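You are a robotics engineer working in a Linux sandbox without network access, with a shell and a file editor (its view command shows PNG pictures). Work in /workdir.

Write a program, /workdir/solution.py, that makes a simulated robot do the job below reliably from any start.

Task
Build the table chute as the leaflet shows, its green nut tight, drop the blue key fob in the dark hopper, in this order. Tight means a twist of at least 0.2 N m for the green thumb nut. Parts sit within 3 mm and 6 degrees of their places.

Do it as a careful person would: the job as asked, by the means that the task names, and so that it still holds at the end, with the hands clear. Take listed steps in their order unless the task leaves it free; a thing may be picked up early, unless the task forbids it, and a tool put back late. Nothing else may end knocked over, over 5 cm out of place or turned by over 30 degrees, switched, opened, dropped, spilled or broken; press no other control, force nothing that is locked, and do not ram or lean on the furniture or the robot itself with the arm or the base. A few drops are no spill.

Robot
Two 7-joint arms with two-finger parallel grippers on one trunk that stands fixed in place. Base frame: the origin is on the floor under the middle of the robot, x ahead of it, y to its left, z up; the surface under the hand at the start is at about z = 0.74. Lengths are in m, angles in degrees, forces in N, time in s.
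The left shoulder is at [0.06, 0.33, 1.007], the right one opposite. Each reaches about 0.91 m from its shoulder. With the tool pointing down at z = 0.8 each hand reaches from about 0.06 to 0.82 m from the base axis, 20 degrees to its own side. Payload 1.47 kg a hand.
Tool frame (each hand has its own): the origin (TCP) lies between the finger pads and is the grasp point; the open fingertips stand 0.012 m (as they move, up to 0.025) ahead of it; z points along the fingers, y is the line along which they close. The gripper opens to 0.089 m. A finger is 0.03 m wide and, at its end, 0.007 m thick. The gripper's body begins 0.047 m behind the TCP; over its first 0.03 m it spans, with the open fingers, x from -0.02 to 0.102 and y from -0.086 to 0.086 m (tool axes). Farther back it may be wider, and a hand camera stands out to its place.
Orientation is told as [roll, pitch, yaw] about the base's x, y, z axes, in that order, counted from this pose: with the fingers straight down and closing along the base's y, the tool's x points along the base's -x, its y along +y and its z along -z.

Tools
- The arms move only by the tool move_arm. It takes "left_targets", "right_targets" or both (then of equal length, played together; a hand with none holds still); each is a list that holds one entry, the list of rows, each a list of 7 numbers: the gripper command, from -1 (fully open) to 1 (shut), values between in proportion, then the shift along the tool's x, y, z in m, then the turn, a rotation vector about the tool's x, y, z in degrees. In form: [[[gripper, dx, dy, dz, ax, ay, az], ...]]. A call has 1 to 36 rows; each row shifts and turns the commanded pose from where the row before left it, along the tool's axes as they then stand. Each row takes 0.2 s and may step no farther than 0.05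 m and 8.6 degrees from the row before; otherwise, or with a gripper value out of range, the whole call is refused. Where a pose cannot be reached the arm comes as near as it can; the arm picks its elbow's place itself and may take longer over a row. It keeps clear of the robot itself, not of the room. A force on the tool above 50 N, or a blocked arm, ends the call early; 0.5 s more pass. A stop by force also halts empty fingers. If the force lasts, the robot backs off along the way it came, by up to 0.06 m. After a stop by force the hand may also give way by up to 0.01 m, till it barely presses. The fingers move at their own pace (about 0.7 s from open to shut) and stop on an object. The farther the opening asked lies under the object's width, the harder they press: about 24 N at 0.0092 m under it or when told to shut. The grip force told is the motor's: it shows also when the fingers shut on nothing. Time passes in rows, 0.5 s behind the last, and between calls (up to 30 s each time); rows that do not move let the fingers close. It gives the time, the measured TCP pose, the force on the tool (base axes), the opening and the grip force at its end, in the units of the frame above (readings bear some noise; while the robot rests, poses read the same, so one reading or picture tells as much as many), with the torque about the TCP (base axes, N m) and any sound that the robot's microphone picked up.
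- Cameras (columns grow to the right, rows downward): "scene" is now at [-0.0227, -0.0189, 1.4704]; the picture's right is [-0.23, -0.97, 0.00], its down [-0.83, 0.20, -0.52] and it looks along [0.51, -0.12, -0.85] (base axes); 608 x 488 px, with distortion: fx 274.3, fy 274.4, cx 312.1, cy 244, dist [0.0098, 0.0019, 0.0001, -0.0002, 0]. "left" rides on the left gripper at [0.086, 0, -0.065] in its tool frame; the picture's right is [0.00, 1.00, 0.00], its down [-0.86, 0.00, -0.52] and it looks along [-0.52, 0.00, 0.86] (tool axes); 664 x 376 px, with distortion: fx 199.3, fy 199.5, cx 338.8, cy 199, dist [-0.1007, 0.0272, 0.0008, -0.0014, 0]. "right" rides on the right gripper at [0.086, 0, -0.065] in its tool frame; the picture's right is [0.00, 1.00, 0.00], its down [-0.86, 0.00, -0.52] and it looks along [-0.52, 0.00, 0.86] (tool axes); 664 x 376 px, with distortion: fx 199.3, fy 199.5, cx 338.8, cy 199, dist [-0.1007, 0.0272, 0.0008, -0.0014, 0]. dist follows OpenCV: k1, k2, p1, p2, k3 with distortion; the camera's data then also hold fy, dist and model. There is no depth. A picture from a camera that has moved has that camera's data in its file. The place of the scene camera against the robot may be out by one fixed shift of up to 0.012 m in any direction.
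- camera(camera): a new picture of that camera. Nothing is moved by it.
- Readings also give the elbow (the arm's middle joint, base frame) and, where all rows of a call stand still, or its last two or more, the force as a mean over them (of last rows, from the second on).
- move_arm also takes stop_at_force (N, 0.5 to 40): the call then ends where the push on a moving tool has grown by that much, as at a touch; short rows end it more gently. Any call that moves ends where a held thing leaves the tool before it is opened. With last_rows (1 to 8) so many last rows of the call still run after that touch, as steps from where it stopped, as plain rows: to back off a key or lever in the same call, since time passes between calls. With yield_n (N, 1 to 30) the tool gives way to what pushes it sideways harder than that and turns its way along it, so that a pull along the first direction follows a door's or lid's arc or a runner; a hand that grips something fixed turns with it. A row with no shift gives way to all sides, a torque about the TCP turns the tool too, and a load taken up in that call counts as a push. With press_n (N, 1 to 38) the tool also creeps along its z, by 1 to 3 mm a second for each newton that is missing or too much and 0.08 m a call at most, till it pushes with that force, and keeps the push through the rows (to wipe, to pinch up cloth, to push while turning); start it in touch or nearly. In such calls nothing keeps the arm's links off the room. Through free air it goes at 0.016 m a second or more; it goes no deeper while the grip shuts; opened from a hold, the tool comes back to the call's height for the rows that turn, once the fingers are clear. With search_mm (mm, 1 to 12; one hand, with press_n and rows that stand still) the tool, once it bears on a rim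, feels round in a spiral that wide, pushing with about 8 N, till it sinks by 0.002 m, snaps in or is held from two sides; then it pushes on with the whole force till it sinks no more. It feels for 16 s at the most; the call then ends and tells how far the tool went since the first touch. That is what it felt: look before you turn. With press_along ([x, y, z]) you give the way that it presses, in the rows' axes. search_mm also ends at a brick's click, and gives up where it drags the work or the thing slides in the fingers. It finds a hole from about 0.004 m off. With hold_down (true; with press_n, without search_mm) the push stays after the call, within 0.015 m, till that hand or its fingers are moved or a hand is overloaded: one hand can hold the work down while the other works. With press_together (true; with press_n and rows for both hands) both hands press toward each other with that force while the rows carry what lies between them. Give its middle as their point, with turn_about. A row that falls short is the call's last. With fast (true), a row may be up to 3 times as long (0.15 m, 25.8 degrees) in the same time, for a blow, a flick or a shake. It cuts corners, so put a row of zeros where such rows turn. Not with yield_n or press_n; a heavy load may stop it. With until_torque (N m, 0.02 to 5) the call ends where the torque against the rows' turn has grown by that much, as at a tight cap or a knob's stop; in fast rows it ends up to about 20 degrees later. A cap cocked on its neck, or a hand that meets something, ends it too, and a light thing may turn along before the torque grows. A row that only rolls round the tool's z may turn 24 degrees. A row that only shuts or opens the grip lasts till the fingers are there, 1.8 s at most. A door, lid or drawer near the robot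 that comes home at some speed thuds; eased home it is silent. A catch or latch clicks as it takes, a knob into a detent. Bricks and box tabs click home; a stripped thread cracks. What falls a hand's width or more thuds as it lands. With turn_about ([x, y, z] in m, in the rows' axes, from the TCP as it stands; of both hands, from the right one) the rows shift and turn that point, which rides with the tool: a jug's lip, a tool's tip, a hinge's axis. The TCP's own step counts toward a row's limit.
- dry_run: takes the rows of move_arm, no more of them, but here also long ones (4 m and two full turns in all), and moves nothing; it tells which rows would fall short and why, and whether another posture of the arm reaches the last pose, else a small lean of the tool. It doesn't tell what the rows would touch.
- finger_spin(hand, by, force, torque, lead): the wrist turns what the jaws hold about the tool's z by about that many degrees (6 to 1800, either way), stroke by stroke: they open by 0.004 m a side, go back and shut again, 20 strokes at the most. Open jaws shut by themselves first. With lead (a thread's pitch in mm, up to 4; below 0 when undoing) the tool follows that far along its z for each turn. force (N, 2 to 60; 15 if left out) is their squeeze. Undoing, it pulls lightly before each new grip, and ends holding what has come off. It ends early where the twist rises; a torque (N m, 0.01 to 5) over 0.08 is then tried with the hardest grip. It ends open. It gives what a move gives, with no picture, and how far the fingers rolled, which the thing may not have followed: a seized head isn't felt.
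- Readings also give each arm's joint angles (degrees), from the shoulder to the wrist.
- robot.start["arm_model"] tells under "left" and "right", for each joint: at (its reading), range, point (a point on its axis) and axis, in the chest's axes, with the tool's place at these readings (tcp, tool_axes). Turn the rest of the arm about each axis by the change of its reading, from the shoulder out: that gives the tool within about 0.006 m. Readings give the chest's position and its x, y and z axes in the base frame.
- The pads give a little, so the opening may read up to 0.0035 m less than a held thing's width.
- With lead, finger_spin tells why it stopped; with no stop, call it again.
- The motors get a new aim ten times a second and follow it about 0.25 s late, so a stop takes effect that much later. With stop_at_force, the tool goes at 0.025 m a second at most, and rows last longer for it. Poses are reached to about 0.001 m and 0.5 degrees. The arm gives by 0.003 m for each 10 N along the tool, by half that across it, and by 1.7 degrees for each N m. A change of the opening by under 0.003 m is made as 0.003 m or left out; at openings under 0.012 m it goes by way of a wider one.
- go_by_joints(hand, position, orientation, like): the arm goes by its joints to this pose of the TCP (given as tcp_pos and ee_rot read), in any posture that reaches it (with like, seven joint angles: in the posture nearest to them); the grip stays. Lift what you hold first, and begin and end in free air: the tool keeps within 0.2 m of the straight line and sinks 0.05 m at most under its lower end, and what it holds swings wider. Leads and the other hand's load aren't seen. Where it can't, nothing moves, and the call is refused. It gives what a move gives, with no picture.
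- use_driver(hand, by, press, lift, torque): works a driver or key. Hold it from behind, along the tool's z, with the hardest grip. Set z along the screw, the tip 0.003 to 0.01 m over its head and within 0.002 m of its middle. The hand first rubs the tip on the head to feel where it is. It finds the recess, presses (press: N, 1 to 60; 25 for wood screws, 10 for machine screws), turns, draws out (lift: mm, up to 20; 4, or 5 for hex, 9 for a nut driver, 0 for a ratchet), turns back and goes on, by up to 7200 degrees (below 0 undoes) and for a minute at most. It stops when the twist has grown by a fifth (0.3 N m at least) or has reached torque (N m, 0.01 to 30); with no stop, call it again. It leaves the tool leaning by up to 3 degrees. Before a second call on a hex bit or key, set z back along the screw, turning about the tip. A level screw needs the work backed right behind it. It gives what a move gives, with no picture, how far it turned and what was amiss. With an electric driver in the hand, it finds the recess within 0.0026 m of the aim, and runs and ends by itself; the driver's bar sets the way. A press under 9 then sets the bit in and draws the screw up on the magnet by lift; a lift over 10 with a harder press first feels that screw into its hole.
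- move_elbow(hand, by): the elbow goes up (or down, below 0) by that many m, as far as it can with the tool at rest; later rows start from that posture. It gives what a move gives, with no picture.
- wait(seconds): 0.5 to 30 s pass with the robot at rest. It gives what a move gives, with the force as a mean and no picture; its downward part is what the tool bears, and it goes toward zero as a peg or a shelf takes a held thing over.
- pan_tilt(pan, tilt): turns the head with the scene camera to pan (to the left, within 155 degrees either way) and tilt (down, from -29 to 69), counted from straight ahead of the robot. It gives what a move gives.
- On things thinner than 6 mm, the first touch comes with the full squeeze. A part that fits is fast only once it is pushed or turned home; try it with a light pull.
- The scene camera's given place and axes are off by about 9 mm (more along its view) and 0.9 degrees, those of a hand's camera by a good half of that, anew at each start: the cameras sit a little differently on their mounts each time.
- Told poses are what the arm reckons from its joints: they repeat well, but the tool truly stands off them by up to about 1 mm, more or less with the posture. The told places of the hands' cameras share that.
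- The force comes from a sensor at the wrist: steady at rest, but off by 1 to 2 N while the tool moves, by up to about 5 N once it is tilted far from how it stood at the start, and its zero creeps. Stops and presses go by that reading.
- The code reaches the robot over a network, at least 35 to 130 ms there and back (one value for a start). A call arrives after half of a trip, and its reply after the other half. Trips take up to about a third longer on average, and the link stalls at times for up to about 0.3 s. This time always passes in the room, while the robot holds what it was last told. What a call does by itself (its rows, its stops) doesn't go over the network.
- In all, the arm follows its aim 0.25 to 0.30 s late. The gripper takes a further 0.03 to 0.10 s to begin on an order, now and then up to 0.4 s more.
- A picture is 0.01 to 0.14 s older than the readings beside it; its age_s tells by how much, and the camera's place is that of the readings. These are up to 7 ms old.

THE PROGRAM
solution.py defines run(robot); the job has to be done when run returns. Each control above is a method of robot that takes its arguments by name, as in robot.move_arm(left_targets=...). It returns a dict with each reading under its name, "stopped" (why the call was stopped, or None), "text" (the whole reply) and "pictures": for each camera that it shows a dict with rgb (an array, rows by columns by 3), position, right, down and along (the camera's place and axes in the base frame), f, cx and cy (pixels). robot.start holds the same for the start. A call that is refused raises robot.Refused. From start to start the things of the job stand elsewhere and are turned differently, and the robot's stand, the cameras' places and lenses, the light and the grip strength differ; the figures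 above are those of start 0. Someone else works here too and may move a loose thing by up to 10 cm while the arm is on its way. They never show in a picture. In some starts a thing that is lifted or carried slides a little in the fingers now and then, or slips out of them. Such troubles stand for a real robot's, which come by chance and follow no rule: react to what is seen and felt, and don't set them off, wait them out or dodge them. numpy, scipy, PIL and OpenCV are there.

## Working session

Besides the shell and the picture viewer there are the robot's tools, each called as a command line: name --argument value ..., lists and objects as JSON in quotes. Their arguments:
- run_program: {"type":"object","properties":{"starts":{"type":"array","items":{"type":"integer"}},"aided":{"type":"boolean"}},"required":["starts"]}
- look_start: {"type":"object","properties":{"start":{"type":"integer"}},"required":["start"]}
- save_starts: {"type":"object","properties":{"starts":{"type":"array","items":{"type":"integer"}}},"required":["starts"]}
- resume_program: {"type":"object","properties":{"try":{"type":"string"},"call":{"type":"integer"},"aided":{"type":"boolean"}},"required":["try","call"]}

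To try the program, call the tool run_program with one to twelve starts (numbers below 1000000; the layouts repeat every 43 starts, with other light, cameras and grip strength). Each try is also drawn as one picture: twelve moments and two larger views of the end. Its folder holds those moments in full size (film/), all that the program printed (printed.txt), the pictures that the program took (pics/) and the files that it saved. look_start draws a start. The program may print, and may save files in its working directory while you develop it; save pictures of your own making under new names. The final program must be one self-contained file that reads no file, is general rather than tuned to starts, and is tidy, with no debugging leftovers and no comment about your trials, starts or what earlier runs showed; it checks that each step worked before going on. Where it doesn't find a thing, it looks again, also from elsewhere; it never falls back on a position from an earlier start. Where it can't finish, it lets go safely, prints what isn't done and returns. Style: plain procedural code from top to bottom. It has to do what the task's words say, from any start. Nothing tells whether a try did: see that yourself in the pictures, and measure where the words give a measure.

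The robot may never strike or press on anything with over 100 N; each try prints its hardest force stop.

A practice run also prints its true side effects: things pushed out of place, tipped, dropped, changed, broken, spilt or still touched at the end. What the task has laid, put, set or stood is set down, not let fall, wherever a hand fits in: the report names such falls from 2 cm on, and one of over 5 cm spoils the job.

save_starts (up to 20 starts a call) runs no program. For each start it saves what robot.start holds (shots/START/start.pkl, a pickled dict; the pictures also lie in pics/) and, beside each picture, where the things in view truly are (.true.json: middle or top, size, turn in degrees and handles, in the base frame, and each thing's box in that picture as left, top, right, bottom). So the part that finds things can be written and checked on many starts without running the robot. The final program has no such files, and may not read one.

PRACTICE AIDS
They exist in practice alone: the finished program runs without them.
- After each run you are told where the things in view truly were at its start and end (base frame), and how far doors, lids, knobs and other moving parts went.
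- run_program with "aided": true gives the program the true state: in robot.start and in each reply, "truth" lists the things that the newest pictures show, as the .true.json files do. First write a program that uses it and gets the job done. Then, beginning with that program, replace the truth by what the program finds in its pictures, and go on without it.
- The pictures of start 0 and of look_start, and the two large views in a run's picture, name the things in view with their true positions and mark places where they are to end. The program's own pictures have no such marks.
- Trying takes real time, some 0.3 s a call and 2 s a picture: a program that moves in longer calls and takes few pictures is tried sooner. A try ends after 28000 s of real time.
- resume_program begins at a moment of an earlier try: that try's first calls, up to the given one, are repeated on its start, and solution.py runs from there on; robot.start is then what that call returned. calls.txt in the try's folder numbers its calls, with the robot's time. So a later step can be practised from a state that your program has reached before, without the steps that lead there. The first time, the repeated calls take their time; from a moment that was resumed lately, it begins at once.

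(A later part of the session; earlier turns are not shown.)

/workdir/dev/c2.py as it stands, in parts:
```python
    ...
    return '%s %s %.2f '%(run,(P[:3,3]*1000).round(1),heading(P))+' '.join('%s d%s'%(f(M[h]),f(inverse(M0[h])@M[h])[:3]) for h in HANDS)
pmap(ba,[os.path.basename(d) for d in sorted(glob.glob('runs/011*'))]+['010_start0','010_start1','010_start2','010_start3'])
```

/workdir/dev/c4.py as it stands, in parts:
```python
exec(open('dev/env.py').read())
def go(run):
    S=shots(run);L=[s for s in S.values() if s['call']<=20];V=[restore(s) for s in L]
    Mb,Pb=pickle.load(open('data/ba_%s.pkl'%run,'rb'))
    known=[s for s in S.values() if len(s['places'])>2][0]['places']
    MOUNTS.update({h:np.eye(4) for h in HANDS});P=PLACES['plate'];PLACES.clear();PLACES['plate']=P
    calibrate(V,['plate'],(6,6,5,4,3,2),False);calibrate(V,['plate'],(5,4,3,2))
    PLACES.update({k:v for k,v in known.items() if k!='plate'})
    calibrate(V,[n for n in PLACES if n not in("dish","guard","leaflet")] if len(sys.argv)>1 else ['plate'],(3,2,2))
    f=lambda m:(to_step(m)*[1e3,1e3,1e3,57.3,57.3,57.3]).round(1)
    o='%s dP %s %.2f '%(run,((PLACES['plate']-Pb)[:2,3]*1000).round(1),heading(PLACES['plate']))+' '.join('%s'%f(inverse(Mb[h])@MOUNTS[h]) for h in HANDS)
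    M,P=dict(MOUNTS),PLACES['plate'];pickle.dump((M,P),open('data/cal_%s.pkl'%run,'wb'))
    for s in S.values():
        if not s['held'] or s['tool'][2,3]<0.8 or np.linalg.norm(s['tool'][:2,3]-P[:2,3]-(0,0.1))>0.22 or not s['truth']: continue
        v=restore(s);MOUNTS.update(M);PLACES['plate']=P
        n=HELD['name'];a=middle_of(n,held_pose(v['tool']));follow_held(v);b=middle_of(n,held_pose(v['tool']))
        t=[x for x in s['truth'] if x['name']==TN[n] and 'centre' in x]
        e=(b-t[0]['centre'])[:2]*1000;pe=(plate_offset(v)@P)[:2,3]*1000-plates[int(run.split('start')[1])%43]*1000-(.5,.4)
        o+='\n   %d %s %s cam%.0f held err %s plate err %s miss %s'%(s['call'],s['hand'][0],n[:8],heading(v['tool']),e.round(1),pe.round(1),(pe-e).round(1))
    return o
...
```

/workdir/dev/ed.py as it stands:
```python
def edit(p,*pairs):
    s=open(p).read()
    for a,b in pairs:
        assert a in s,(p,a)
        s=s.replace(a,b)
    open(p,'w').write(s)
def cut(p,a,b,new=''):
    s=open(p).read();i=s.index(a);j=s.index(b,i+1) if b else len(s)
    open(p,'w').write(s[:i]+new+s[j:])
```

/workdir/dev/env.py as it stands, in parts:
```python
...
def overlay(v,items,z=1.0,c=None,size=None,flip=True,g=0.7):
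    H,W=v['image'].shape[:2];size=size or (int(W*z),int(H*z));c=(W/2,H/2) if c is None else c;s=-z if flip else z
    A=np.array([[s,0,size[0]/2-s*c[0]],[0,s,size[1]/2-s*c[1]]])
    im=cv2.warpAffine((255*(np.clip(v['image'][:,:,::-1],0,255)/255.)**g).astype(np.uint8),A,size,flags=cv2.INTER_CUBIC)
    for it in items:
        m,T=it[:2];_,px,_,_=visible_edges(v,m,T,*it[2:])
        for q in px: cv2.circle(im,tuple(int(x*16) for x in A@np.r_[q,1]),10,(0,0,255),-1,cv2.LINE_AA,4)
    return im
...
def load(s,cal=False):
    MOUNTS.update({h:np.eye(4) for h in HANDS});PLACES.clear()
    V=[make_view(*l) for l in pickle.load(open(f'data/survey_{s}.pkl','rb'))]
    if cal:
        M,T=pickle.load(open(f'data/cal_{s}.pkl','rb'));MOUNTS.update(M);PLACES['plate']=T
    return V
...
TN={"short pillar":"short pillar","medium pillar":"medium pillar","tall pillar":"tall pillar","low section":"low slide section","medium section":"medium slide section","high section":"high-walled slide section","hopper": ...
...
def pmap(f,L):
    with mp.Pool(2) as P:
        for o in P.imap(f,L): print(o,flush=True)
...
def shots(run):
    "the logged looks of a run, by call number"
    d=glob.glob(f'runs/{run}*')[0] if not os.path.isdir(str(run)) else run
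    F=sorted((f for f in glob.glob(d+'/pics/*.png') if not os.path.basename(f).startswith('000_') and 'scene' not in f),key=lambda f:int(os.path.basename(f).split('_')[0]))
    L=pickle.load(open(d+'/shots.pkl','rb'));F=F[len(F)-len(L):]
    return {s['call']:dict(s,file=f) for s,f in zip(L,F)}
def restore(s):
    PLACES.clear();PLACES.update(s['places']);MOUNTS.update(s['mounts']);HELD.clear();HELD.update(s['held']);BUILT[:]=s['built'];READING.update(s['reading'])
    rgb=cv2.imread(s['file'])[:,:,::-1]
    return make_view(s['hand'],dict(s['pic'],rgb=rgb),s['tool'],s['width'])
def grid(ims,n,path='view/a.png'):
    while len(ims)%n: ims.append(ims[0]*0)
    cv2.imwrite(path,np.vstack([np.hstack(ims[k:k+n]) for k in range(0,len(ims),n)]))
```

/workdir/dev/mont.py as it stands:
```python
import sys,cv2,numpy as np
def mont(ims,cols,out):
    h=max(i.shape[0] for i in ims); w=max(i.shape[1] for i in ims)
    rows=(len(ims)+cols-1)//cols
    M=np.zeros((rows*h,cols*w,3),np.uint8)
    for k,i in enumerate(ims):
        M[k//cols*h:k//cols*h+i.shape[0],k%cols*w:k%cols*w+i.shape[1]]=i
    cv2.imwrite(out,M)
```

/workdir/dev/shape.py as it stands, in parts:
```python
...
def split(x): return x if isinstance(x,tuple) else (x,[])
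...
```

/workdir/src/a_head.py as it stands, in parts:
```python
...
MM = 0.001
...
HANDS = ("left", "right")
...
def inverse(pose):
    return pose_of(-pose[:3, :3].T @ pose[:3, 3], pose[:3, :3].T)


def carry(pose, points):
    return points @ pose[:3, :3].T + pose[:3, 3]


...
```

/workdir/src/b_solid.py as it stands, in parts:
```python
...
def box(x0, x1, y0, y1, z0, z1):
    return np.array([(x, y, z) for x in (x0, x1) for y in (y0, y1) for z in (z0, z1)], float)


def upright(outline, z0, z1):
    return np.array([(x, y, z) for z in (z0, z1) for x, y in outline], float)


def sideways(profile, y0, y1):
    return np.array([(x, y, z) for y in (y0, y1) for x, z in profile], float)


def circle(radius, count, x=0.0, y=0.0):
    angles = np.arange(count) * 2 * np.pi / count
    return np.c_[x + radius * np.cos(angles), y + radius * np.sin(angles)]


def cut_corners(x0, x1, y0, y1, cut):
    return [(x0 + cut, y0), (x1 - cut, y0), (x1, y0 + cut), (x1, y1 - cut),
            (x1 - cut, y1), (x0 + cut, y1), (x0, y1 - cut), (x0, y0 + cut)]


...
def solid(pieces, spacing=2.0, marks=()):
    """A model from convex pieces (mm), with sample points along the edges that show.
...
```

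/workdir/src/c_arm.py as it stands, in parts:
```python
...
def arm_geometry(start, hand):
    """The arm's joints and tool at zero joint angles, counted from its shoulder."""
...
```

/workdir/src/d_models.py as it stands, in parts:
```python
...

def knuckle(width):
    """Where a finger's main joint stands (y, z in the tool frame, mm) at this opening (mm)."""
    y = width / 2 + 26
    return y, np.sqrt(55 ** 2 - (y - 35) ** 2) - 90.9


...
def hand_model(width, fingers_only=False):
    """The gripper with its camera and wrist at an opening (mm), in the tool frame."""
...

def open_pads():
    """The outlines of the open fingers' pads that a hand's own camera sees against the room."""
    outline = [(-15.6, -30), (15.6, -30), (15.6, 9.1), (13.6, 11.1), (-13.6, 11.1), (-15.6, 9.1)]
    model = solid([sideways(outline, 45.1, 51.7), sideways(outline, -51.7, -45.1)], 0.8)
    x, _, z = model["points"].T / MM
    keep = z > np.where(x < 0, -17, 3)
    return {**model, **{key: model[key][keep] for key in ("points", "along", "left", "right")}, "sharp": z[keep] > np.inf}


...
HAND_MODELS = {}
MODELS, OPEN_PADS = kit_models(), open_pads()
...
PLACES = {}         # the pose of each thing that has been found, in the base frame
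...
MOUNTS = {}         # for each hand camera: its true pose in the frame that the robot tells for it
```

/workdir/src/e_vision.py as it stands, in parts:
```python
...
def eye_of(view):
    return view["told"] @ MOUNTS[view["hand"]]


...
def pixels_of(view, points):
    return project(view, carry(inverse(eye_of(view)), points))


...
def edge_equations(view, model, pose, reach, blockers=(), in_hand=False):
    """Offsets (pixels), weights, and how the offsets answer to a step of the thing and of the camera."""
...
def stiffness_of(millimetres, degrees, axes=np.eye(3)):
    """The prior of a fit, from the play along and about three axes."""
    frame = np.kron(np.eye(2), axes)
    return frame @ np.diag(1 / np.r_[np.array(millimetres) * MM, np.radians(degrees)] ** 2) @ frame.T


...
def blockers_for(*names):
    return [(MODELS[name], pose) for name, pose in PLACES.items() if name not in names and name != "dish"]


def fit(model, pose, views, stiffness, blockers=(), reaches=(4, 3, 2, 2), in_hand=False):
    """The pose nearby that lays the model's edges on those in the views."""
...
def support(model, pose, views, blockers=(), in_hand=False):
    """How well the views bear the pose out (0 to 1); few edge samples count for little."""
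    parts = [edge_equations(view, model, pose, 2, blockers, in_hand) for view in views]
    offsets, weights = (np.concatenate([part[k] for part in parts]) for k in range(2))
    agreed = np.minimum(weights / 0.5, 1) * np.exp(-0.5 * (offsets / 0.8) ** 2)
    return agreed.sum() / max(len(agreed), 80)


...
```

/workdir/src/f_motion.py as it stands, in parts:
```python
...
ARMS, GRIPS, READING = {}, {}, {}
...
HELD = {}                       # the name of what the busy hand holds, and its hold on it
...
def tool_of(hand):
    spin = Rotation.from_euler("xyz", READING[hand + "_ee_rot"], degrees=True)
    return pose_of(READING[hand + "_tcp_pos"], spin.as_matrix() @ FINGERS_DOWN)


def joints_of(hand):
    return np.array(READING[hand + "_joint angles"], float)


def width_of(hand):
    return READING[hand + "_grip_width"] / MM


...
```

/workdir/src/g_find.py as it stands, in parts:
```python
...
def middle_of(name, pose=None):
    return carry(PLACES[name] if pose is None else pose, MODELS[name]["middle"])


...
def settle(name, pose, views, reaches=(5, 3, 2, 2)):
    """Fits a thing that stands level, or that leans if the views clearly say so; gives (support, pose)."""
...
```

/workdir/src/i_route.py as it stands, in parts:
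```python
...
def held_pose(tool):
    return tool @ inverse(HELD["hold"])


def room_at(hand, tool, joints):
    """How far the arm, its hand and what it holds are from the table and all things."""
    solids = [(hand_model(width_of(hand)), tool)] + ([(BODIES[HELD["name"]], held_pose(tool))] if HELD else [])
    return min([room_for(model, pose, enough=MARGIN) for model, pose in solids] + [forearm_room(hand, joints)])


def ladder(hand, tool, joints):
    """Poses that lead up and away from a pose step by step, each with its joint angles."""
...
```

View /workdir/view/a.png

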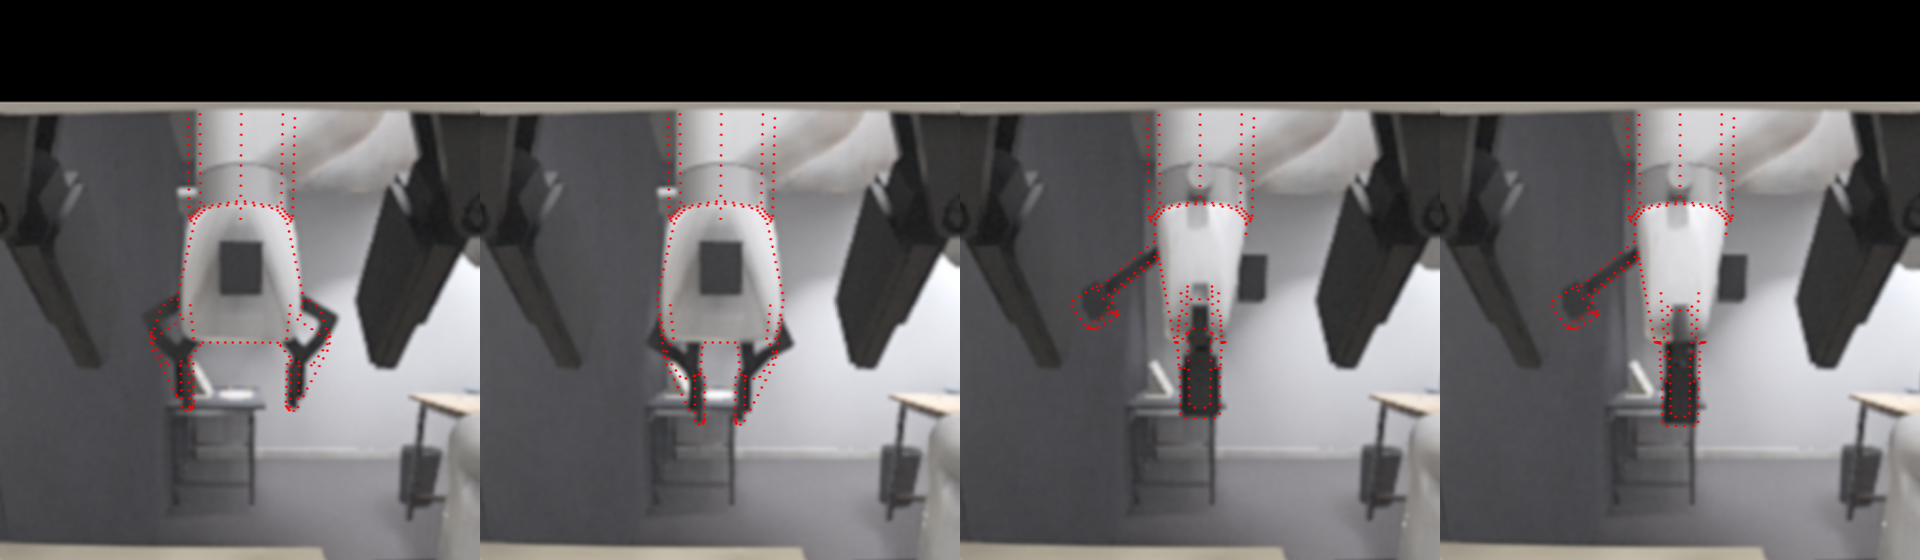

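```bash
cd /workdir && cat > dev/v5.py <<'E'
exec(open('dev/env.py').read())
S=shots('012_start1');M,P=pickle.load(open('data/ba_010_start1.pkl','rb'));side=[]
for k,s in enumerate(list(S.values())[:3]):
    v=restore(s);MOUNTS.update(M);T=tool_of('right')
    z,u=np.mgrid[-230:30:1/3.5,(-100 if k<2 else -80):(100 if k<2 else 120):1/3.5]
    pts=np.stack([0*u,u,z] if k<2 else [u,0*u,z],-1)*MM
    px=pixels_of(v,carry(T,pts)).astype(np.float32)
    im=cv2.remap((255*(np.clip(v['image'][:,:,::-1],0,255)/255)**.55).astype(np.uint8),px[...,0],px[...,1],cv2.INTER_CUBIC)
    for a in range(-220,30,20):
        for b in range(int(u.min()),int(u.max()),20): cv2.drawMarker(im,(int((b-u.min())*3.5),int((a+230)*3.5)),(255,0,0),0,5)
        cv2.putText(im,str(a),(0,int((a+230)*3.5)),0,.45,(0,0,255))
    for b in range(int(u.min()),int(u.max()),20): cv2.putText(im,str(b),(int((b-u.min())*3.5)-10,900),0,.45,(0,0,255))
    m=hand_model(width_of('right'))
    for p in np.split(m['corners'],m['cuts']):
        q=p[:,[1 if k<2 else 0,2]]/MM;h=cv2.convexHull(((q-(u.min(),-230))*3.5).astype(np.int32));cv2.polylines(im,[h],True,(0,200,0),1)
    print(carry(inverse(T),eye_of(v)[:3,3]),width_of('right'));side.append(im)
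grid(side,3)
E
python3 dev/v5.py
```

```text
[-0.347  0.001 -0.045] 88.8
[-0.347  0.001 -0.045] 29.7
[-0.003 -0.347 -0.045] 88.8
```

View /workdir/view/a.png

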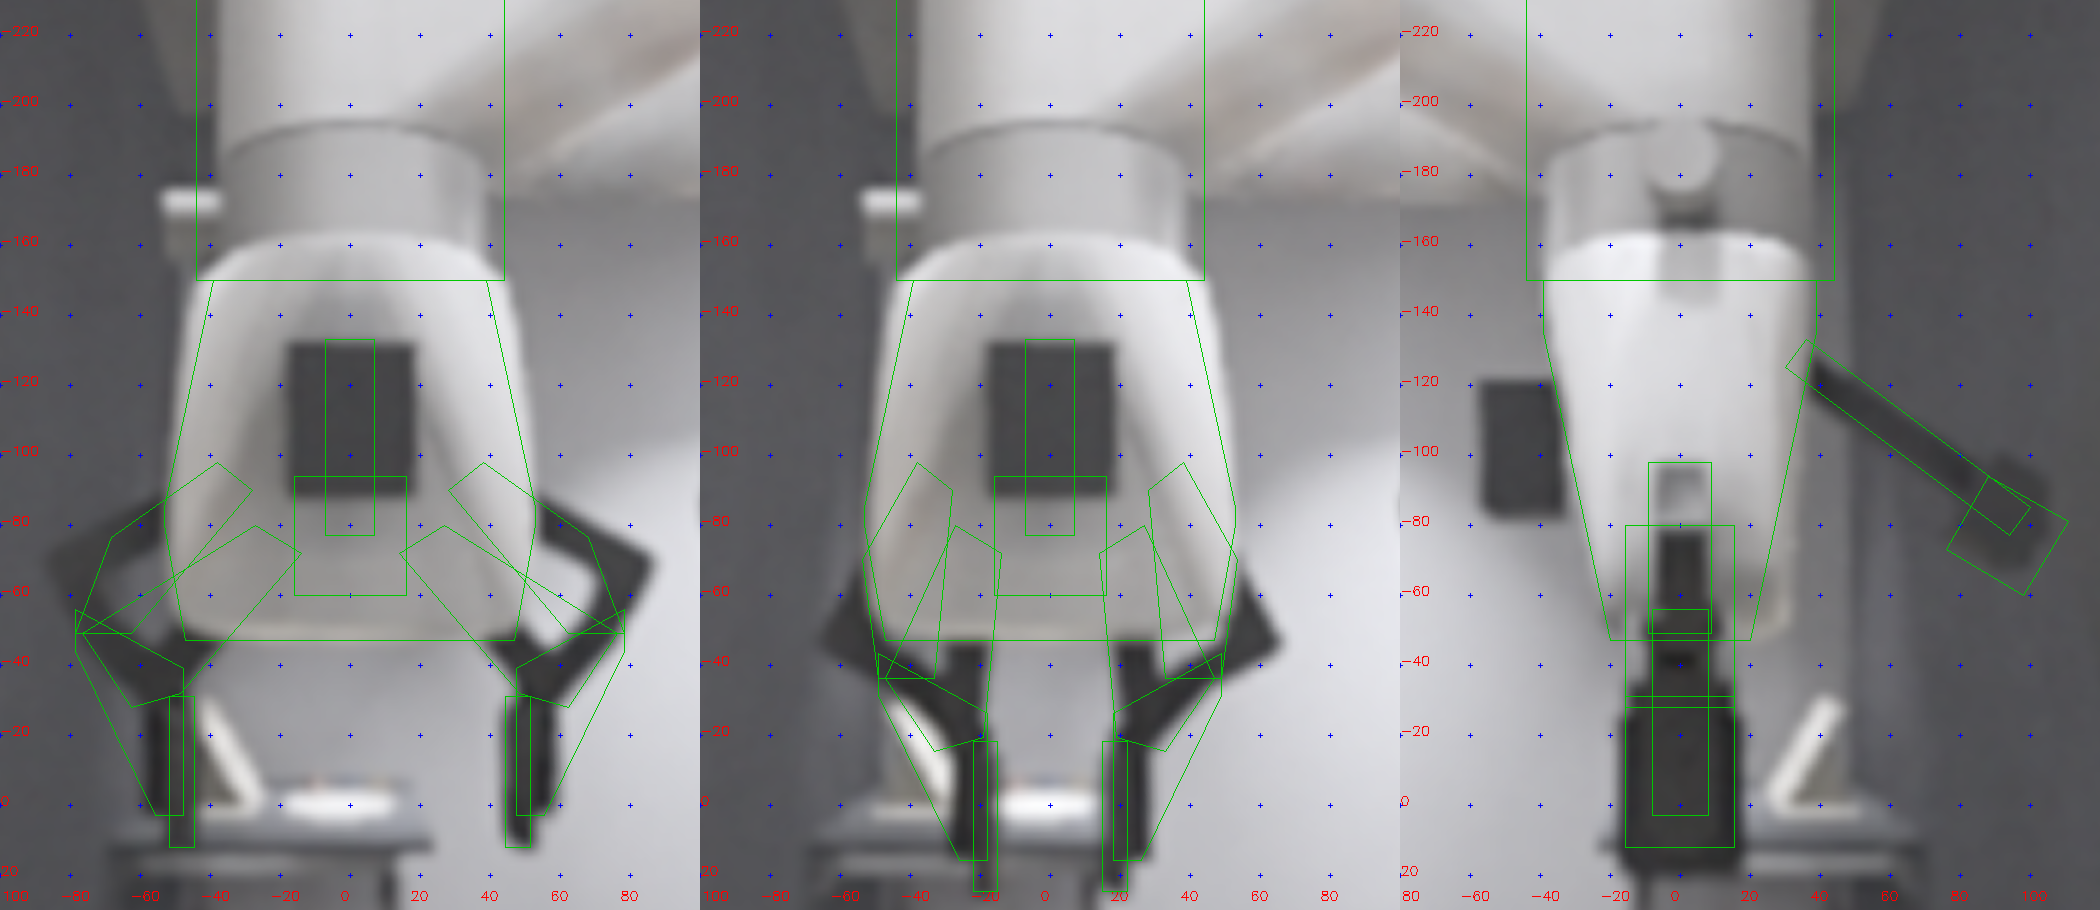

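```bash
cd /workdir && cat > /tmp/e.py <<'E'
exec(open('dev/ed.py').read())
cut('src/d_models.py','def knuckle(','def open_pads','''def knuckle(width, lead=0):
    """Where a finger's main joint, or a point so many degrees on along its arc, stands at an opening (y, z in mm)."""
    angle = np.arcsin((width / 2 - 9) / 55) + np.radians(lead)
    return 35 + 55 * np.sin(angle), 55 * np.cos(angle) - 90.9


def fingertip(width):
    """How far the fingertips stand ahead of the TCP (mm)."""
    return knuckle(width)[1] + 61


def slab(outline, half):
    return np.array([(x, y, z) for x in (-half, half) for y, z in outline], float)


def hand_model(width, fingers_only=False):
    """The gripper with its camera and wrist at an opening (mm), in the tool frame."""
    key = (round(width), fingers_only)
    if key not in HAND_MODELS:
        (y, z), (outer_y, outer_z), pad = knuckle(key[0]), knuckle(key[0], 28), key[0] / 2
        finger = [box(-15.5, 15.5, pad, pad + 7, z + 18, z + 61), box(-8, 8, pad + 3, pad + 13.5, z + 14, z + 52),
                  slab([(pad + 3, z + 21), (pad + 13.5, z + 21), (y + 7, z + 2), (outer_y + 2, outer_z + 1), (42, -97)], 9),
                  slab([(y - 10, z + 19), (y - 22, z + 17), (14, -72), (27, -80), (y + 2, z)], 15.5)]
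        body = np.vstack([upright(cut_corners(-20, 28, -49, 49, 8), -47, -55),
                          upright(cut_corners(-28, 31, -53, 53, 12), -75, -90),
                          upright(cut_corners(-39, 39, -48, 48, 22), -135, -150)])
        rest = [body, box(-55, -25, -16, 16, -118, -80), box(-10, 10, -55, 55, -177, -135), upright(circle(44, 8), -150, -290),
                sideways([(30, -123), (36, -131), (100, -85), (94, -77)], -7, 7),
                sideways([(96, -61), (76, -73), (90, -98), (109, -86)], -16, 16)]
        HAND_MODELS[key] = solid(finger + [piece * (1, -1, 1) for piece in finger] + ([] if fingers_only else rest), 7.0)
    return HAND_MODELS[key]


''')
E
python3 /tmp/e.py; cat > dev/c5.py <<'E'
exec(open('dev/env.py').read())
def go(run):
    S=list(shots(run).values());M,P=pickle.load(open('data/ba_%s.pkl'%run,'rb'));o=run;last=None
    for s in S:
        if not s['held'] or not s['truth']: last=None;continue
        v=restore(s);MOUNTS.update(M);PLACES['plate']=P;n=HELD['name'];T=v['tool']
        t=[x for x in s['truth'] if x['name']==TN[n] and 'centre' in x]
        if not t: continue
        f=[(hand_model(v['width'],True),T)]
        p=fit(MODELS[n],held_pose(T),[v],stiffness_of((6,1,.1),(.03,.2,.03),T[:3,:3]),f,(4,3,2,2),True)
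        q=carry(inverse(T),middle_of(n,p))*1000;e=q-carry(inverse(T),np.array(t[0]['centre']))*1000
        if last!=n: o+='\n %s %s'%(s['hand'][0],n[:9]);q0=q
        last=n;o+=' | dx %.1f dy %.1f err %.1f %.1f s%.2f'%(*(q-q0)[:2],*e[:2],support(MODELS[n],p,[v],f,True))
    return o
pmap(go,['010_start0','010_start1','010_start3'])
S=shots('010_start0');ims=[]
for c in (312,314):
    v=restore(S[c]);MOUNTS.update(pickle.load(open('data/ba_010_start0.pkl','rb'))[0]);ims.append(overlay(v,[(MODELS['fob'],PLACES['fob'],blockers_for('fob'))],4,pixels_of(v,middle_of('fob')),(500,400),False))
    print(len(edge_equations(v,MODELS['fob'],PLACES['fob'],2,blockers_for('fob'))[0]),settle('fob',PLACES['fob'],[v])[0])
grid(ims,2)
s=shots('010_start1')[453];restore(s);st=pickle.load(open('shots/1/start.pkl','rb'))
for h in HANDS: ARMS[h]=arm_geometry(st,h)
print(joints_of('right'),tool_of('right'))
for T,j in ladder('right',tool_of('right'),joints_of('right')): print(T[:3,3],j.round(),room_at('right',T,j))
E
python3 dev/c5.py | cut -c1-200
```

```text
010_start0
 r short pil | dx 0.0 dy 0.0 err -0.5 -0.5 s0.70 | dx -1.4 dy -0.3 err -2.6 -0.9 s0.68
 l medium pi | dx 0.0 dy 0.0 err -0.1 -0.5 s0.75 | dx -1.1 dy 0.8 err -0.8 0.0 s0.73
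 l tall pill | dx 0.0 dy 0.0 err 0.5 -0.6 s0.71 | dx -1.2 dy -0.3 err -1.4 -0.1 s0.88
 l low secti | dx 0.0 dy 0.0 err -1.2 0.4 s0.50 | dx 0.2 dy 0.2 err -0.4 -0.1 s0.44
 l medium se | dx 0.0 dy 0.0 err -0.2 -0.6 s0.58 | dx -0.0 dy 0.0 err -0.8 0.2 s0.46
 l high sect | dx 0.0 dy 0.0 err 0.0 1.0 s0.45 | dx -0.0 dy -0.5 err 0.2 0.3 s0.42
 r hopper | dx 0.0 dy 0.0 err -0.3 1.4 s0.37 | dx 0.9 dy -0.7 err -0.2 0.0 s0.40
 r nut | dx 0.0 dy 0.0 err 1.1 -0.0 s0.37 | dx -0.7 dy 0.2 err 0.2 1.1 s0.56
 r guard | dx 0.0 dy 0.0 err 0.5 0.6 s0.64 | dx 0.3 dy -0.2 err 1.2 1.3 s0.75
 r sign | dx 0.0 dy 0.0 err -2.1 -0.7 s0.43 | dx 0.5 dy 0.7 err -1.5 0.5 s0.63 | dx -2.6 dy -0.6 err -4.8 -0.4 s0.68
010_start1
 l short pil | dx 0.0 dy 0.0 err -1.6 0.0 s0.76 | dx -0.4 dy -1.3 err -1.0 -1.3 s0.65
 l medium pi | dx 0.0 dy 0.0 err -0.4 -0.4 s0.72 | dx -0.7 dy -0.3 err -0.9 -0.7 s0.73
 l tall pill | dx 0.0 dy 0.0 err -1.0 0.2 s0.70 | dx -0.3 dy -0.8 err -0.6 -1.0 s0.75
 l low secti | dx 0.0 dy 0.0 err -0.5 -0.6 s0.67 | dx -0.6 dy 0.1 err -0.4 -0.4 s0.49
 l medium se | dx 0.0 dy 0.0 err -0.5 -0.8 s0.59 | dx 0.3 dy 0.4 err -0.3 -0.4 s0.47
 l high sect | dx 0.0 dy 0.0 err -1.3 -0.0 s0.37 | dx -0.7 dy -0.8 err -1.1 -0.9 s0.55
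 r hopper | dx 0.0 dy 0.0 err 0.7 -0.0 s0.24 | dx 0.4 dy 0.6 err 0.4 0.6 s0.42
 r nut | dx 0.0 dy 0.0 err -0.3 1.4 s0.52 | dx -0.5 dy -0.2 err -1.1 0.5 s0.63
 r guard | dx 0.0 dy 0.0 err -0.3 -1.1 s0.64 | dx 0.5 dy -0.6 err 0.2 0.0 s0.60
010_start3
 r short pil | dx 0.0 dy 0.0 err -0.2 -0.2 s0.71 | dx 0.5 dy 0.2 err 0.2 0.1 s0.61
 l medium pi | dx 0.0 dy 0.0 err 1.2 0.4 s0.69 | dx -0.3 dy -0.0 err -0.4 -0.2 s0.60
 l tall pill | dx 0.0 dy 0.0 err -0.5 -0.4 s0.68 | dx 0.3 dy -0.1 err 0.5 -0.1 s0.75
 l low secti | dx 0.0 dy 0.0 err -0.6 -0.1 s0.57 | dx -0.1 dy 0.1 err -0.9 0.7 s0.47
 l medium se | dx 0.0 dy 0.0 err -1.0 0.3 s0.41 | dx -0.4 dy -0.2 err -1.1 0.0 s0.33
 l high sect | dx 0.0 dy 0.0 err 2.0 -0.1 s0.50 | dx -0.4 dy 0.1 err 2.4 0.0 s0.49 | dx -2.8 dy -0.1 err 0.1 -0.1 s0.43
 r hopper | dx 0.0 dy 0.0 err -1.7 0.2 s0.30 | dx 0.9 dy 0.1 err -0.4 0.5 s0.41 | dx -0.2 dy -1.2 err 3.6 -0.6 s0.08 | dx -4.1 dy 0.4 err -0.6 0.7 s0.36
74 0.6805890331389896
73 0.5792301939094283
[-88.6  73.1  73.  132.3  -2.1  43.6  74.5] [[ 0.006 -0.999  0.038  0.488]
 [-0.334  0.033  0.942 -0.243]
 [-0.943 -0.019 -0.333  0.841]
 [ 0.     0.     0.     1.   ]]
[ 0.488 -0.243  0.841] [-89.  73.  73. 132.  -2.  44.  74.] 0.02
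[ 0.488 -0.243  0.881] [-90.  65.  77. 133.   8.  46.  72.] 0.02
[ 0.488 -0.243  0.921] [-93.  64.  83. 134.   9.  48.  76.] 0.02
[ 0.488 -0.243  0.961] [-95.  63.  89. 133.  10.  50.  80.] 0.02
[ 0.488 -0.243  1.001] [-97.  64.  95. 132.   9.  53.  86.] 0.02
[ 0.488 -0.243  1.041] [-98.  65. 100. 130.   7.  55.  92.] 0.02
[ 0.488 -0.243  1.081] [-98.  67. 105. 127.   6.  57.  98.] 0.02
[ 0.488 -0.243  1.121] [-97.  66. 109. 124.   7.  60. 102.] 0.02
[ 0.488 -0.243  1.161] [-96.  65. 112. 119.   8.  62. 106.] 0.02
[ 0.488 -0.243  1.201] [-94.  64. 115. 114.   8.  65. 110.] 0.02
[ 0.488 -0.243  1.241] [-93.  60. 117. 108.  11.  68. 112.] 0.02
```

View /workdir/view/a.png

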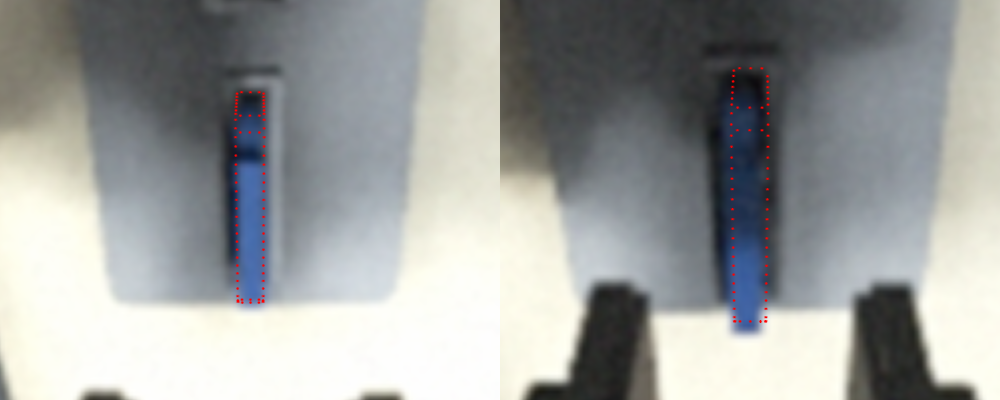

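```bash
cd /workdir && wc -l src/* dev/* && cat mk.sh && cat src/a_head.py src/b_solid.py src/c_arm.py
```

```text
    74 src/a_head.py
   115 src/b_solid.py
    88 src/c_arm.py
   162 src/d_models.py
   229 src/e_vision.py
    83 src/f_motion.py
   196 src/g_find.py
   361 src/h_plan.py
   145 src/i_route.py
   233 src/j_work.py
     3 dev/L.sh
   178 dev/P2.pkl
   377 dev/P3.pkl
    36 dev/P4.pkl
    61 dev/ba.py
    32 dev/c1.py
    23 dev/c2.py
    31 dev/c3.py
    21 dev/c4.py
    24 dev/c5.py
     9 dev/cam.py
     9 dev/ed.py
    62 dev/env.py
    13 dev/f1.py
    19 dev/f2.py
    24 dev/f3.py
    26 dev/h1.py
    13 dev/k1.py
    26 dev/kin0.py
     3 dev/lf.py
     8 dev/m1.py
     9 dev/m2.py
     9 dev/m3.py
    19 dev/m4.py
    12 dev/m5.py
     7 dev/m6.py
    16 dev/mkres.py
     8 dev/mont.py
     8 dev/p1.py
    12 dev/p2.py
     9 dev/p3.py
    19 dev/p4.py
     1 dev/plates.pkl
    11 dev/q.py
     5 dev/q2.py
    27 dev/r1.py
   136 dev/shape.py
    58 dev/shapes.py
    15 dev/t1.py
    11 dev/t10.py
     7 dev/t11.py
    13 dev/t2.py
    16 dev/t3.py
    15 dev/t4.py
    11 dev/t5.py
    15 dev/t6.py
    21 dev/t7.py
    27 dev/t8.py
    40 dev/t9.py
    12 dev/tab.py
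    91 dev/tail.py
     6 dev/v1.py
     6 dev/v2.py
     7 dev/v3.py
     9 dev/v4.py
    17 dev/v5.py
    23 dev/x1.py
    31 dev/x2.py
    50 dev/x3.py
    35 dev/x4.py
    46 dev/xlib.py
  3574 total
#!/bin/sh
cd /workdir && cat src/*.py $1 dev/tail.py > solution.py && python3 -c "import ast;ast.parse(open('solution.py').read())" && wc -l solution.py
"""Builds the table chute from its leaflet, tightens its nut and drops the key fob in its hopper.

Every thing is a small solid model. The hand cameras fit these models to the edges in their
pictures, a planner picks grips that the arms reach without touching anything else, and each
part is felt home and then looked at before the next one is fetched.
"""
import cv2
import numpy as np
from scipy.spatial import ConvexHull
from scipy.spatial.transform import Rotation

MM = 0.001
UP = np.array([0.0, 0.0, 1.0])
FINGERS_DOWN = np.diag([-1.0, 1.0, -1.0])
HANDS = ("left", "right")


# ---------------------------------------------------------------- poses (4 x 4 matrices)

def pose_of(place=(0, 0, 0), axes=None):
    pose = np.eye(4)
    pose[:3, 3] = place
    if axes is not None:
        pose[:3, :3] = axes
    return pose


def shift(x=0.0, y=0.0, z=0.0):
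    return pose_of((x, y, z))


def turn(axis, degrees):
    c, s = np.cos(np.radians(degrees)), np.sin(np.radians(degrees))
    i, j = {"x": (1, 2), "y": (2, 0), "z": (0, 1)}[axis]
    pose = np.eye(4)
    pose[i, i], pose[i, j], pose[j, i], pose[j, j] = c, -s, s, c
    return pose


def inverse(pose):
    return pose_of(-pose[:3, :3].T @ pose[:3, 3], pose[:3, :3].T)


def carry(pose, points):
    return points @ pose[:3, :3].T + pose[:3, 3]


def raised(pose, height):
    return shift(z=height) @ pose


def from_step(step):
    """The pose for a shift (m) followed by a rotation vector (rad)."""
    return pose_of(step[:3], cv2.Rodrigues(np.array(step[3:6], float))[0])


def to_step(pose):
    return np.r_[pose[:3, 3], Rotation.from_matrix(pose[:3, :3]).as_rotvec()]


def apart(a, b):
    """Distance (m) and angle (degrees) between two poses."""
    step = to_step(inverse(a) @ b)
    return np.linalg.norm(step[:3]), np.degrees(np.linalg.norm(step[3:]))


def heading(pose):
    return np.degrees(np.arctan2(pose[1, 0], pose[0, 0]))


def unit(vectors):
    return vectors / np.maximum(np.linalg.norm(vectors, axis=-1, keepdims=True), 1e-12)


# ---------------------------------------------------------------- solids: unions of convex pieces

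def box(x0, x1, y0, y1, z0, z1):
    return np.array([(x, y, z) for x in (x0, x1) for y in (y0, y1) for z in (z0, z1)], float)


def upright(outline, z0, z1):
    return np.array([(x, y, z) for z in (z0, z1) for x, y in outline], float)


def sideways(profile, y0, y1):
    return np.array([(x, y, z) for y in (y0, y1) for x, z in profile], float)


def circle(radius, count, x=0.0, y=0.0):
    angles = np.arange(count) * 2 * np.pi / count
    return np.c_[x + radius * np.cos(angles), y + radius * np.sin(angles)]


def cut_corners(x0, x1, y0, y1, cut):
    return [(x0 + cut, y0), (x1 - cut, y0), (x1, y0 + cut), (x1, y1 - cut),
            (x1 - cut, y1), (x0 + cut, y1), (x0, y1 - cut), (x0, y0 + cut)]


def walls(x, y, levels):
    """Four walls round (x, y). A level is (z, inner half x, inner half y, outer half x, outer half y)."""
    corners = [(1, 1), (-1, 1), (-1, -1), (1, -1), (1, 1)]
    return [np.array([(x + sx * level[k], y + sy * level[k + 1], level[0])
                      for sx, sy in corners[side:side + 2] for level in levels for k in (1, 3)])
            for side in range(4)]


def convex_piece(corners):
    """The planes of a convex piece, and its edges as (corner, corner, plane, plane)."""
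    hull = ConvexHull(corners)
    planes, face_of = [], []
    for plane in hull.equations:
        same = [k for k, known in enumerate(planes) if plane[:3] @ known[:3] > 0.99995]
        if not same:
            planes.append(plane)
        face_of.append(same[0] if same else len(planes) - 1)
    edges = []
    for k, triangle in enumerate(hull.simplices):
        for corner, other in enumerate(hull.neighbors[k]):
            if other > k and face_of[other] != face_of[k]:
                edges.append((*np.delete(triangle, corner), face_of[k], face_of[other]))
    return np.array(planes), edges


def depth_in(model, points):
    """How far each point lies outside the solid (below 0: inside)."""
    heights = points @ model["planes"][:, :3].T + model["planes"][:, 3]
    return np.maximum.reduceat(heights, model["first"], axis=1).min(axis=1)


def solid(pieces, spacing=2.0, marks=()):
    """A model from convex pieces (mm), with sample points along the edges that show.

    Marks are further lines on its faces, each as (one end, other end, the face's normal).
    """
    pieces = [piece * MM for piece in pieces]
    hulls = [convex_piece(piece) for piece in pieces]
    corners = np.vstack(pieces)
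    middle = (corners.min(axis=0) + corners.max(axis=0)) / 2
    model = {"corners": corners, "middle": middle, "half": corners.max(axis=0) - middle,
             "radius": np.linalg.norm(corners - middle, axis=1).max(),
             "cuts": np.cumsum([len(piece) for piece in pieces[:-1]]),
             "planes": np.vstack([planes for planes, _ in hulls]),
             "first": np.cumsum([0] + [len(planes) for planes, _ in hulls[:-1]])}
    lines = [(piece[a], piece[b], planes[left, :3], planes[right, :3], 0)
             for piece, (planes, edges) in zip(pieces, hulls) for a, b, left, right in edges]
    lines += [(np.array(a) * MM, np.array(b) * MM, normal, normal, 1) for a, b, normal in marks]
    rows = []
    for a, b, left, right, is_mark in lines:
        count = int(round(np.linalg.norm(b - a) / (spacing * MM)))
        rows += [np.r_[a + (k + 0.5) / count * (b - a), unit(b - a), left, right, is_mark] for k in range(count)]
    points, along, left, right, is_mark = np.split(np.array(rows), [3, 6, 9, 12], axis=1)
    is_mark = is_mark[:, 0] > 0
    shows, seam = np.zeros((2, len(points)), bool)
    for face, other in ((left, right), (right, left)):
        inward = 0.3 * MM * unit(face * np.sum(face * other, axis=1, keepdims=True) - other)
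        above = 0.05 * MM * face
        bare = depth_in(model, points + inward + above) > 0
        flush = (depth_in(model, points - inward + above) > 0) & (depth_in(model, points - inward - above) < 0)
        shows |= bare
        seam |= bare & flush
    keep = np.flatnonzero(shows & ~seam | is_mark)
    keep = keep[np.sort(np.unique(np.round(points[keep] / (0.2 * MM)), axis=0, return_index=True)[1])]
    model.update(points=points[keep], along=along[keep], left=left[keep], right=right[keep],
                 sharp=(is_mark | (np.sum(left * right, axis=1) < 0.85))[keep])
    return model


def hidden_by(model, eye, points):
    """Which points the solid hides from the eye; both are given in the solid's frame."""
    start = model["planes"][:, :3] @ eye + model["planes"][:, 3] + 0.1 * MM
    slope = (points - eye) @ model["planes"][:, :3].T
    slope[np.abs(slope) < 1e-12] = 1e-12
    reach = -start / slope
    enter = np.maximum.reduceat(np.where(slope < 0, reach, 0.0), model["first"], axis=1)
    leave = np.minimum.reduceat(np.where(slope > 0, reach, 1.0), model["first"], axis=1)
    return (enter < leave).any(axis=1)


def edges_seen(model, eye):
    """The edge samples that an eye in the solid's frame sees, and which of them are outlines."""
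    sight = unit(eye - model["points"])
    left, right = np.sum(sight * model["left"], axis=1), np.sum(sight * model["right"], axis=1)
    outline = left * right < 0
    crease = (np.minimum(left, right) > 0.12) & model["sharp"]
    index = np.flatnonzero(outline | crease)
    index = index[~hidden_by(model, eye, model["points"][index])]
    return index, outline[index]


# ---------------------------------------------------------------- the arms' geometry

def spins(axis, angles):
    """Rotation matrices about y or z for an array of angles (rad)."""
    c, s = np.cos(angles), np.sin(angles)
    out = np.zeros(np.shape(angles) + (3, 3))
    i, j, k = (2, 0, 1) if axis == "y" else (0, 1, 2)
    out[..., i, i], out[..., i, j], out[..., j, i], out[..., j, j], out[..., k, k] = c, -s, s, c, 1.0
    return out


def arm_geometry(start, hand):
    """The arm's joints and tool at zero joint angles, counted from its shoulder."""
    told = start["arm_model"][hand]
    moved, points, axes = np.eye(4), [], []
    for angle, point, axis in zip(told["at"], np.array(told["point"]), unit(np.array(told["axis"]))):
        points.append(carry(moved, point))
        axes.append(moved[:3, :3] @ axis)
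        moved = moved @ shift(*point) @ from_step(np.r_[0, 0, 0, -np.radians(angle) * axis]) @ shift(*-point)
    in_plane = np.array([1.0, 0.0, 1.0])
    return {"shoulder": points[0] + start["chest position"], "signs": np.sign(np.sum(axes, axis=1)),
            "elbow": (points[3] - points[0]) * in_plane, "forearm": (points[5] - points[3]) * in_plane,
            "reach": (carry(moved, np.array(told["tcp"])) - points[5]) * in_plane,
            "tool": np.round(moved[:3, :3] @ np.array(told["tool_axes"]).T), "range": np.array(told["range"])}


def arm_poses(arm, joints):
    """Tool poses, elbows and wrists for rows of joint angles."""
    a = np.radians(np.atleast_2d(joints)) * arm["signs"]
    upper = spins("z", a[:, 0]) @ spins("y", a[:, 1]) @ spins("z", a[:, 2])
    fore = upper @ spins("y", a[:, 3])
    palm = fore @ spins("z", a[:, 4]) @ spins("y", a[:, 5])
    elbows = arm["shoulder"] + upper @ arm["elbow"]
    wrists = elbows + fore @ arm["forearm"]
    tools = np.tile(np.eye(4), (len(a), 1, 1))
    tools[:, :3, :3] = palm @ spins("z", a[:, 6]) @ arm["tool"]
    tools[:, :3, 3] = wrists + palm @ arm["reach"]
    return tools, elbows, wrists


def all_postures(arm, tool):
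    """Joint angles that reach the tool pose, solved in closed form for each angle of the last joint."""
    last = np.radians(np.arange(-170.0, 171.0, 2.0))
    palm = tool[:3, :3] @ arm["tool"].T @ spins("z", -last)
    wrist = tool[:3, 3] - palm @ arm["reach"] - arm["shoulder"]
    upper, fore = arm["elbow"], arm["forearm"]
    bend = (np.sum(wrist ** 2, axis=1) - upper @ upper - fore @ fore) / (2 * np.linalg.norm(upper) * np.linalg.norm(fore))
    fourth = np.arccos(np.clip(bend, -1, 1)) + np.arctan2(upper[0], upper[2]) - np.arctan2(fore[0], fore[2])
    in_fore = spins("y", -fourth) @ upper + fore
    in_palm = np.einsum("nji,nj->ni", palm, wrist)
    sine = -in_palm[:, 1] / in_fore[:, 0]
    ok = (np.abs(bend) < 0.985) & (np.abs(sine) < 1)
    last, palm, fourth, in_fore, in_palm, sine = last[ok], palm[ok], fourth[ok], in_fore[ok], in_palm[ok], sine[ok]
    found = []
    for fifth in (np.arcsin(sine), np.pi - np.arcsin(sine)):
        sixth = np.arctan2(in_fore[:, 0] * np.cos(fifth), in_fore[:, 2]) - np.arctan2(in_palm[:, 0], in_palm[:, 2])
        top = palm @ spins("y", -sixth) @ spins("z", -fifth) @ spins("y", -fourth)
        for way in (1, -1):
            found.append(np.c_[np.arctan2(way * top[:, 1, 2], way * top[:, 0, 2]),
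                               way * np.arccos(np.clip(top[:, 2, 2], -1, 1)),
                               np.arctan2(way * top[:, 2, 1], -way * top[:, 2, 0]), fourth, fifth, sixth, last])
    joints = (np.degrees(np.vstack(found)) * arm["signs"] + 180) % 360 - 180
    return joints[((joints > arm["range"][:, 0] + 5) & (joints < arm["range"][:, 1] - 5)).all(axis=1)]


def posture_costs(arm, joints):
    """Low for an arm with its elbow up, away from the trunk, from its stops and from full stretch."""
    _, elbows, wrists = arm_poses(arm, joints)
    slack = np.minimum(joints - arm["range"][:, 0], arm["range"][:, 1] - joints)
    cost = np.sum(np.maximum(30 - slack, 0) ** 2, axis=1) / 250
    cost += (joints[:, 2] / 60) ** 2 + (joints[:, 4] / 50) ** 2 + (joints[:, 0] / 150) ** 2
    cost += (np.maximum(50 - joints[:, 3], 0) / 12) ** 2 + (np.maximum(10 - joints[:, 5], 0) / 15) ** 2
    cost += (np.maximum(1.12 - elbows[:, 2], 0) / 0.03) ** 2 + (np.maximum(0.9 - wrists[:, 2], 0) / 0.03) ** 2
    return cost + (np.maximum(0.22 - np.linalg.norm(elbows[:, :2], axis=1), 0) / 0.02) ** 2


def best_posture(arm, tool, near=None):
    """The easiest joint angles for a tool pose and their cost, or (None, inf)."""
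    joints = all_postures(arm, tool)
    if not len(joints):
        return None, np.inf
    cost = posture_costs(arm, joints)
    if near is not None:
        cost = cost + np.sum(((joints - near) / 60) ** 2, axis=1)
    best = np.argmin(cost)
    return (joints[best], cost[best]) if cost[best] < 12 else (None, np.inf)
```

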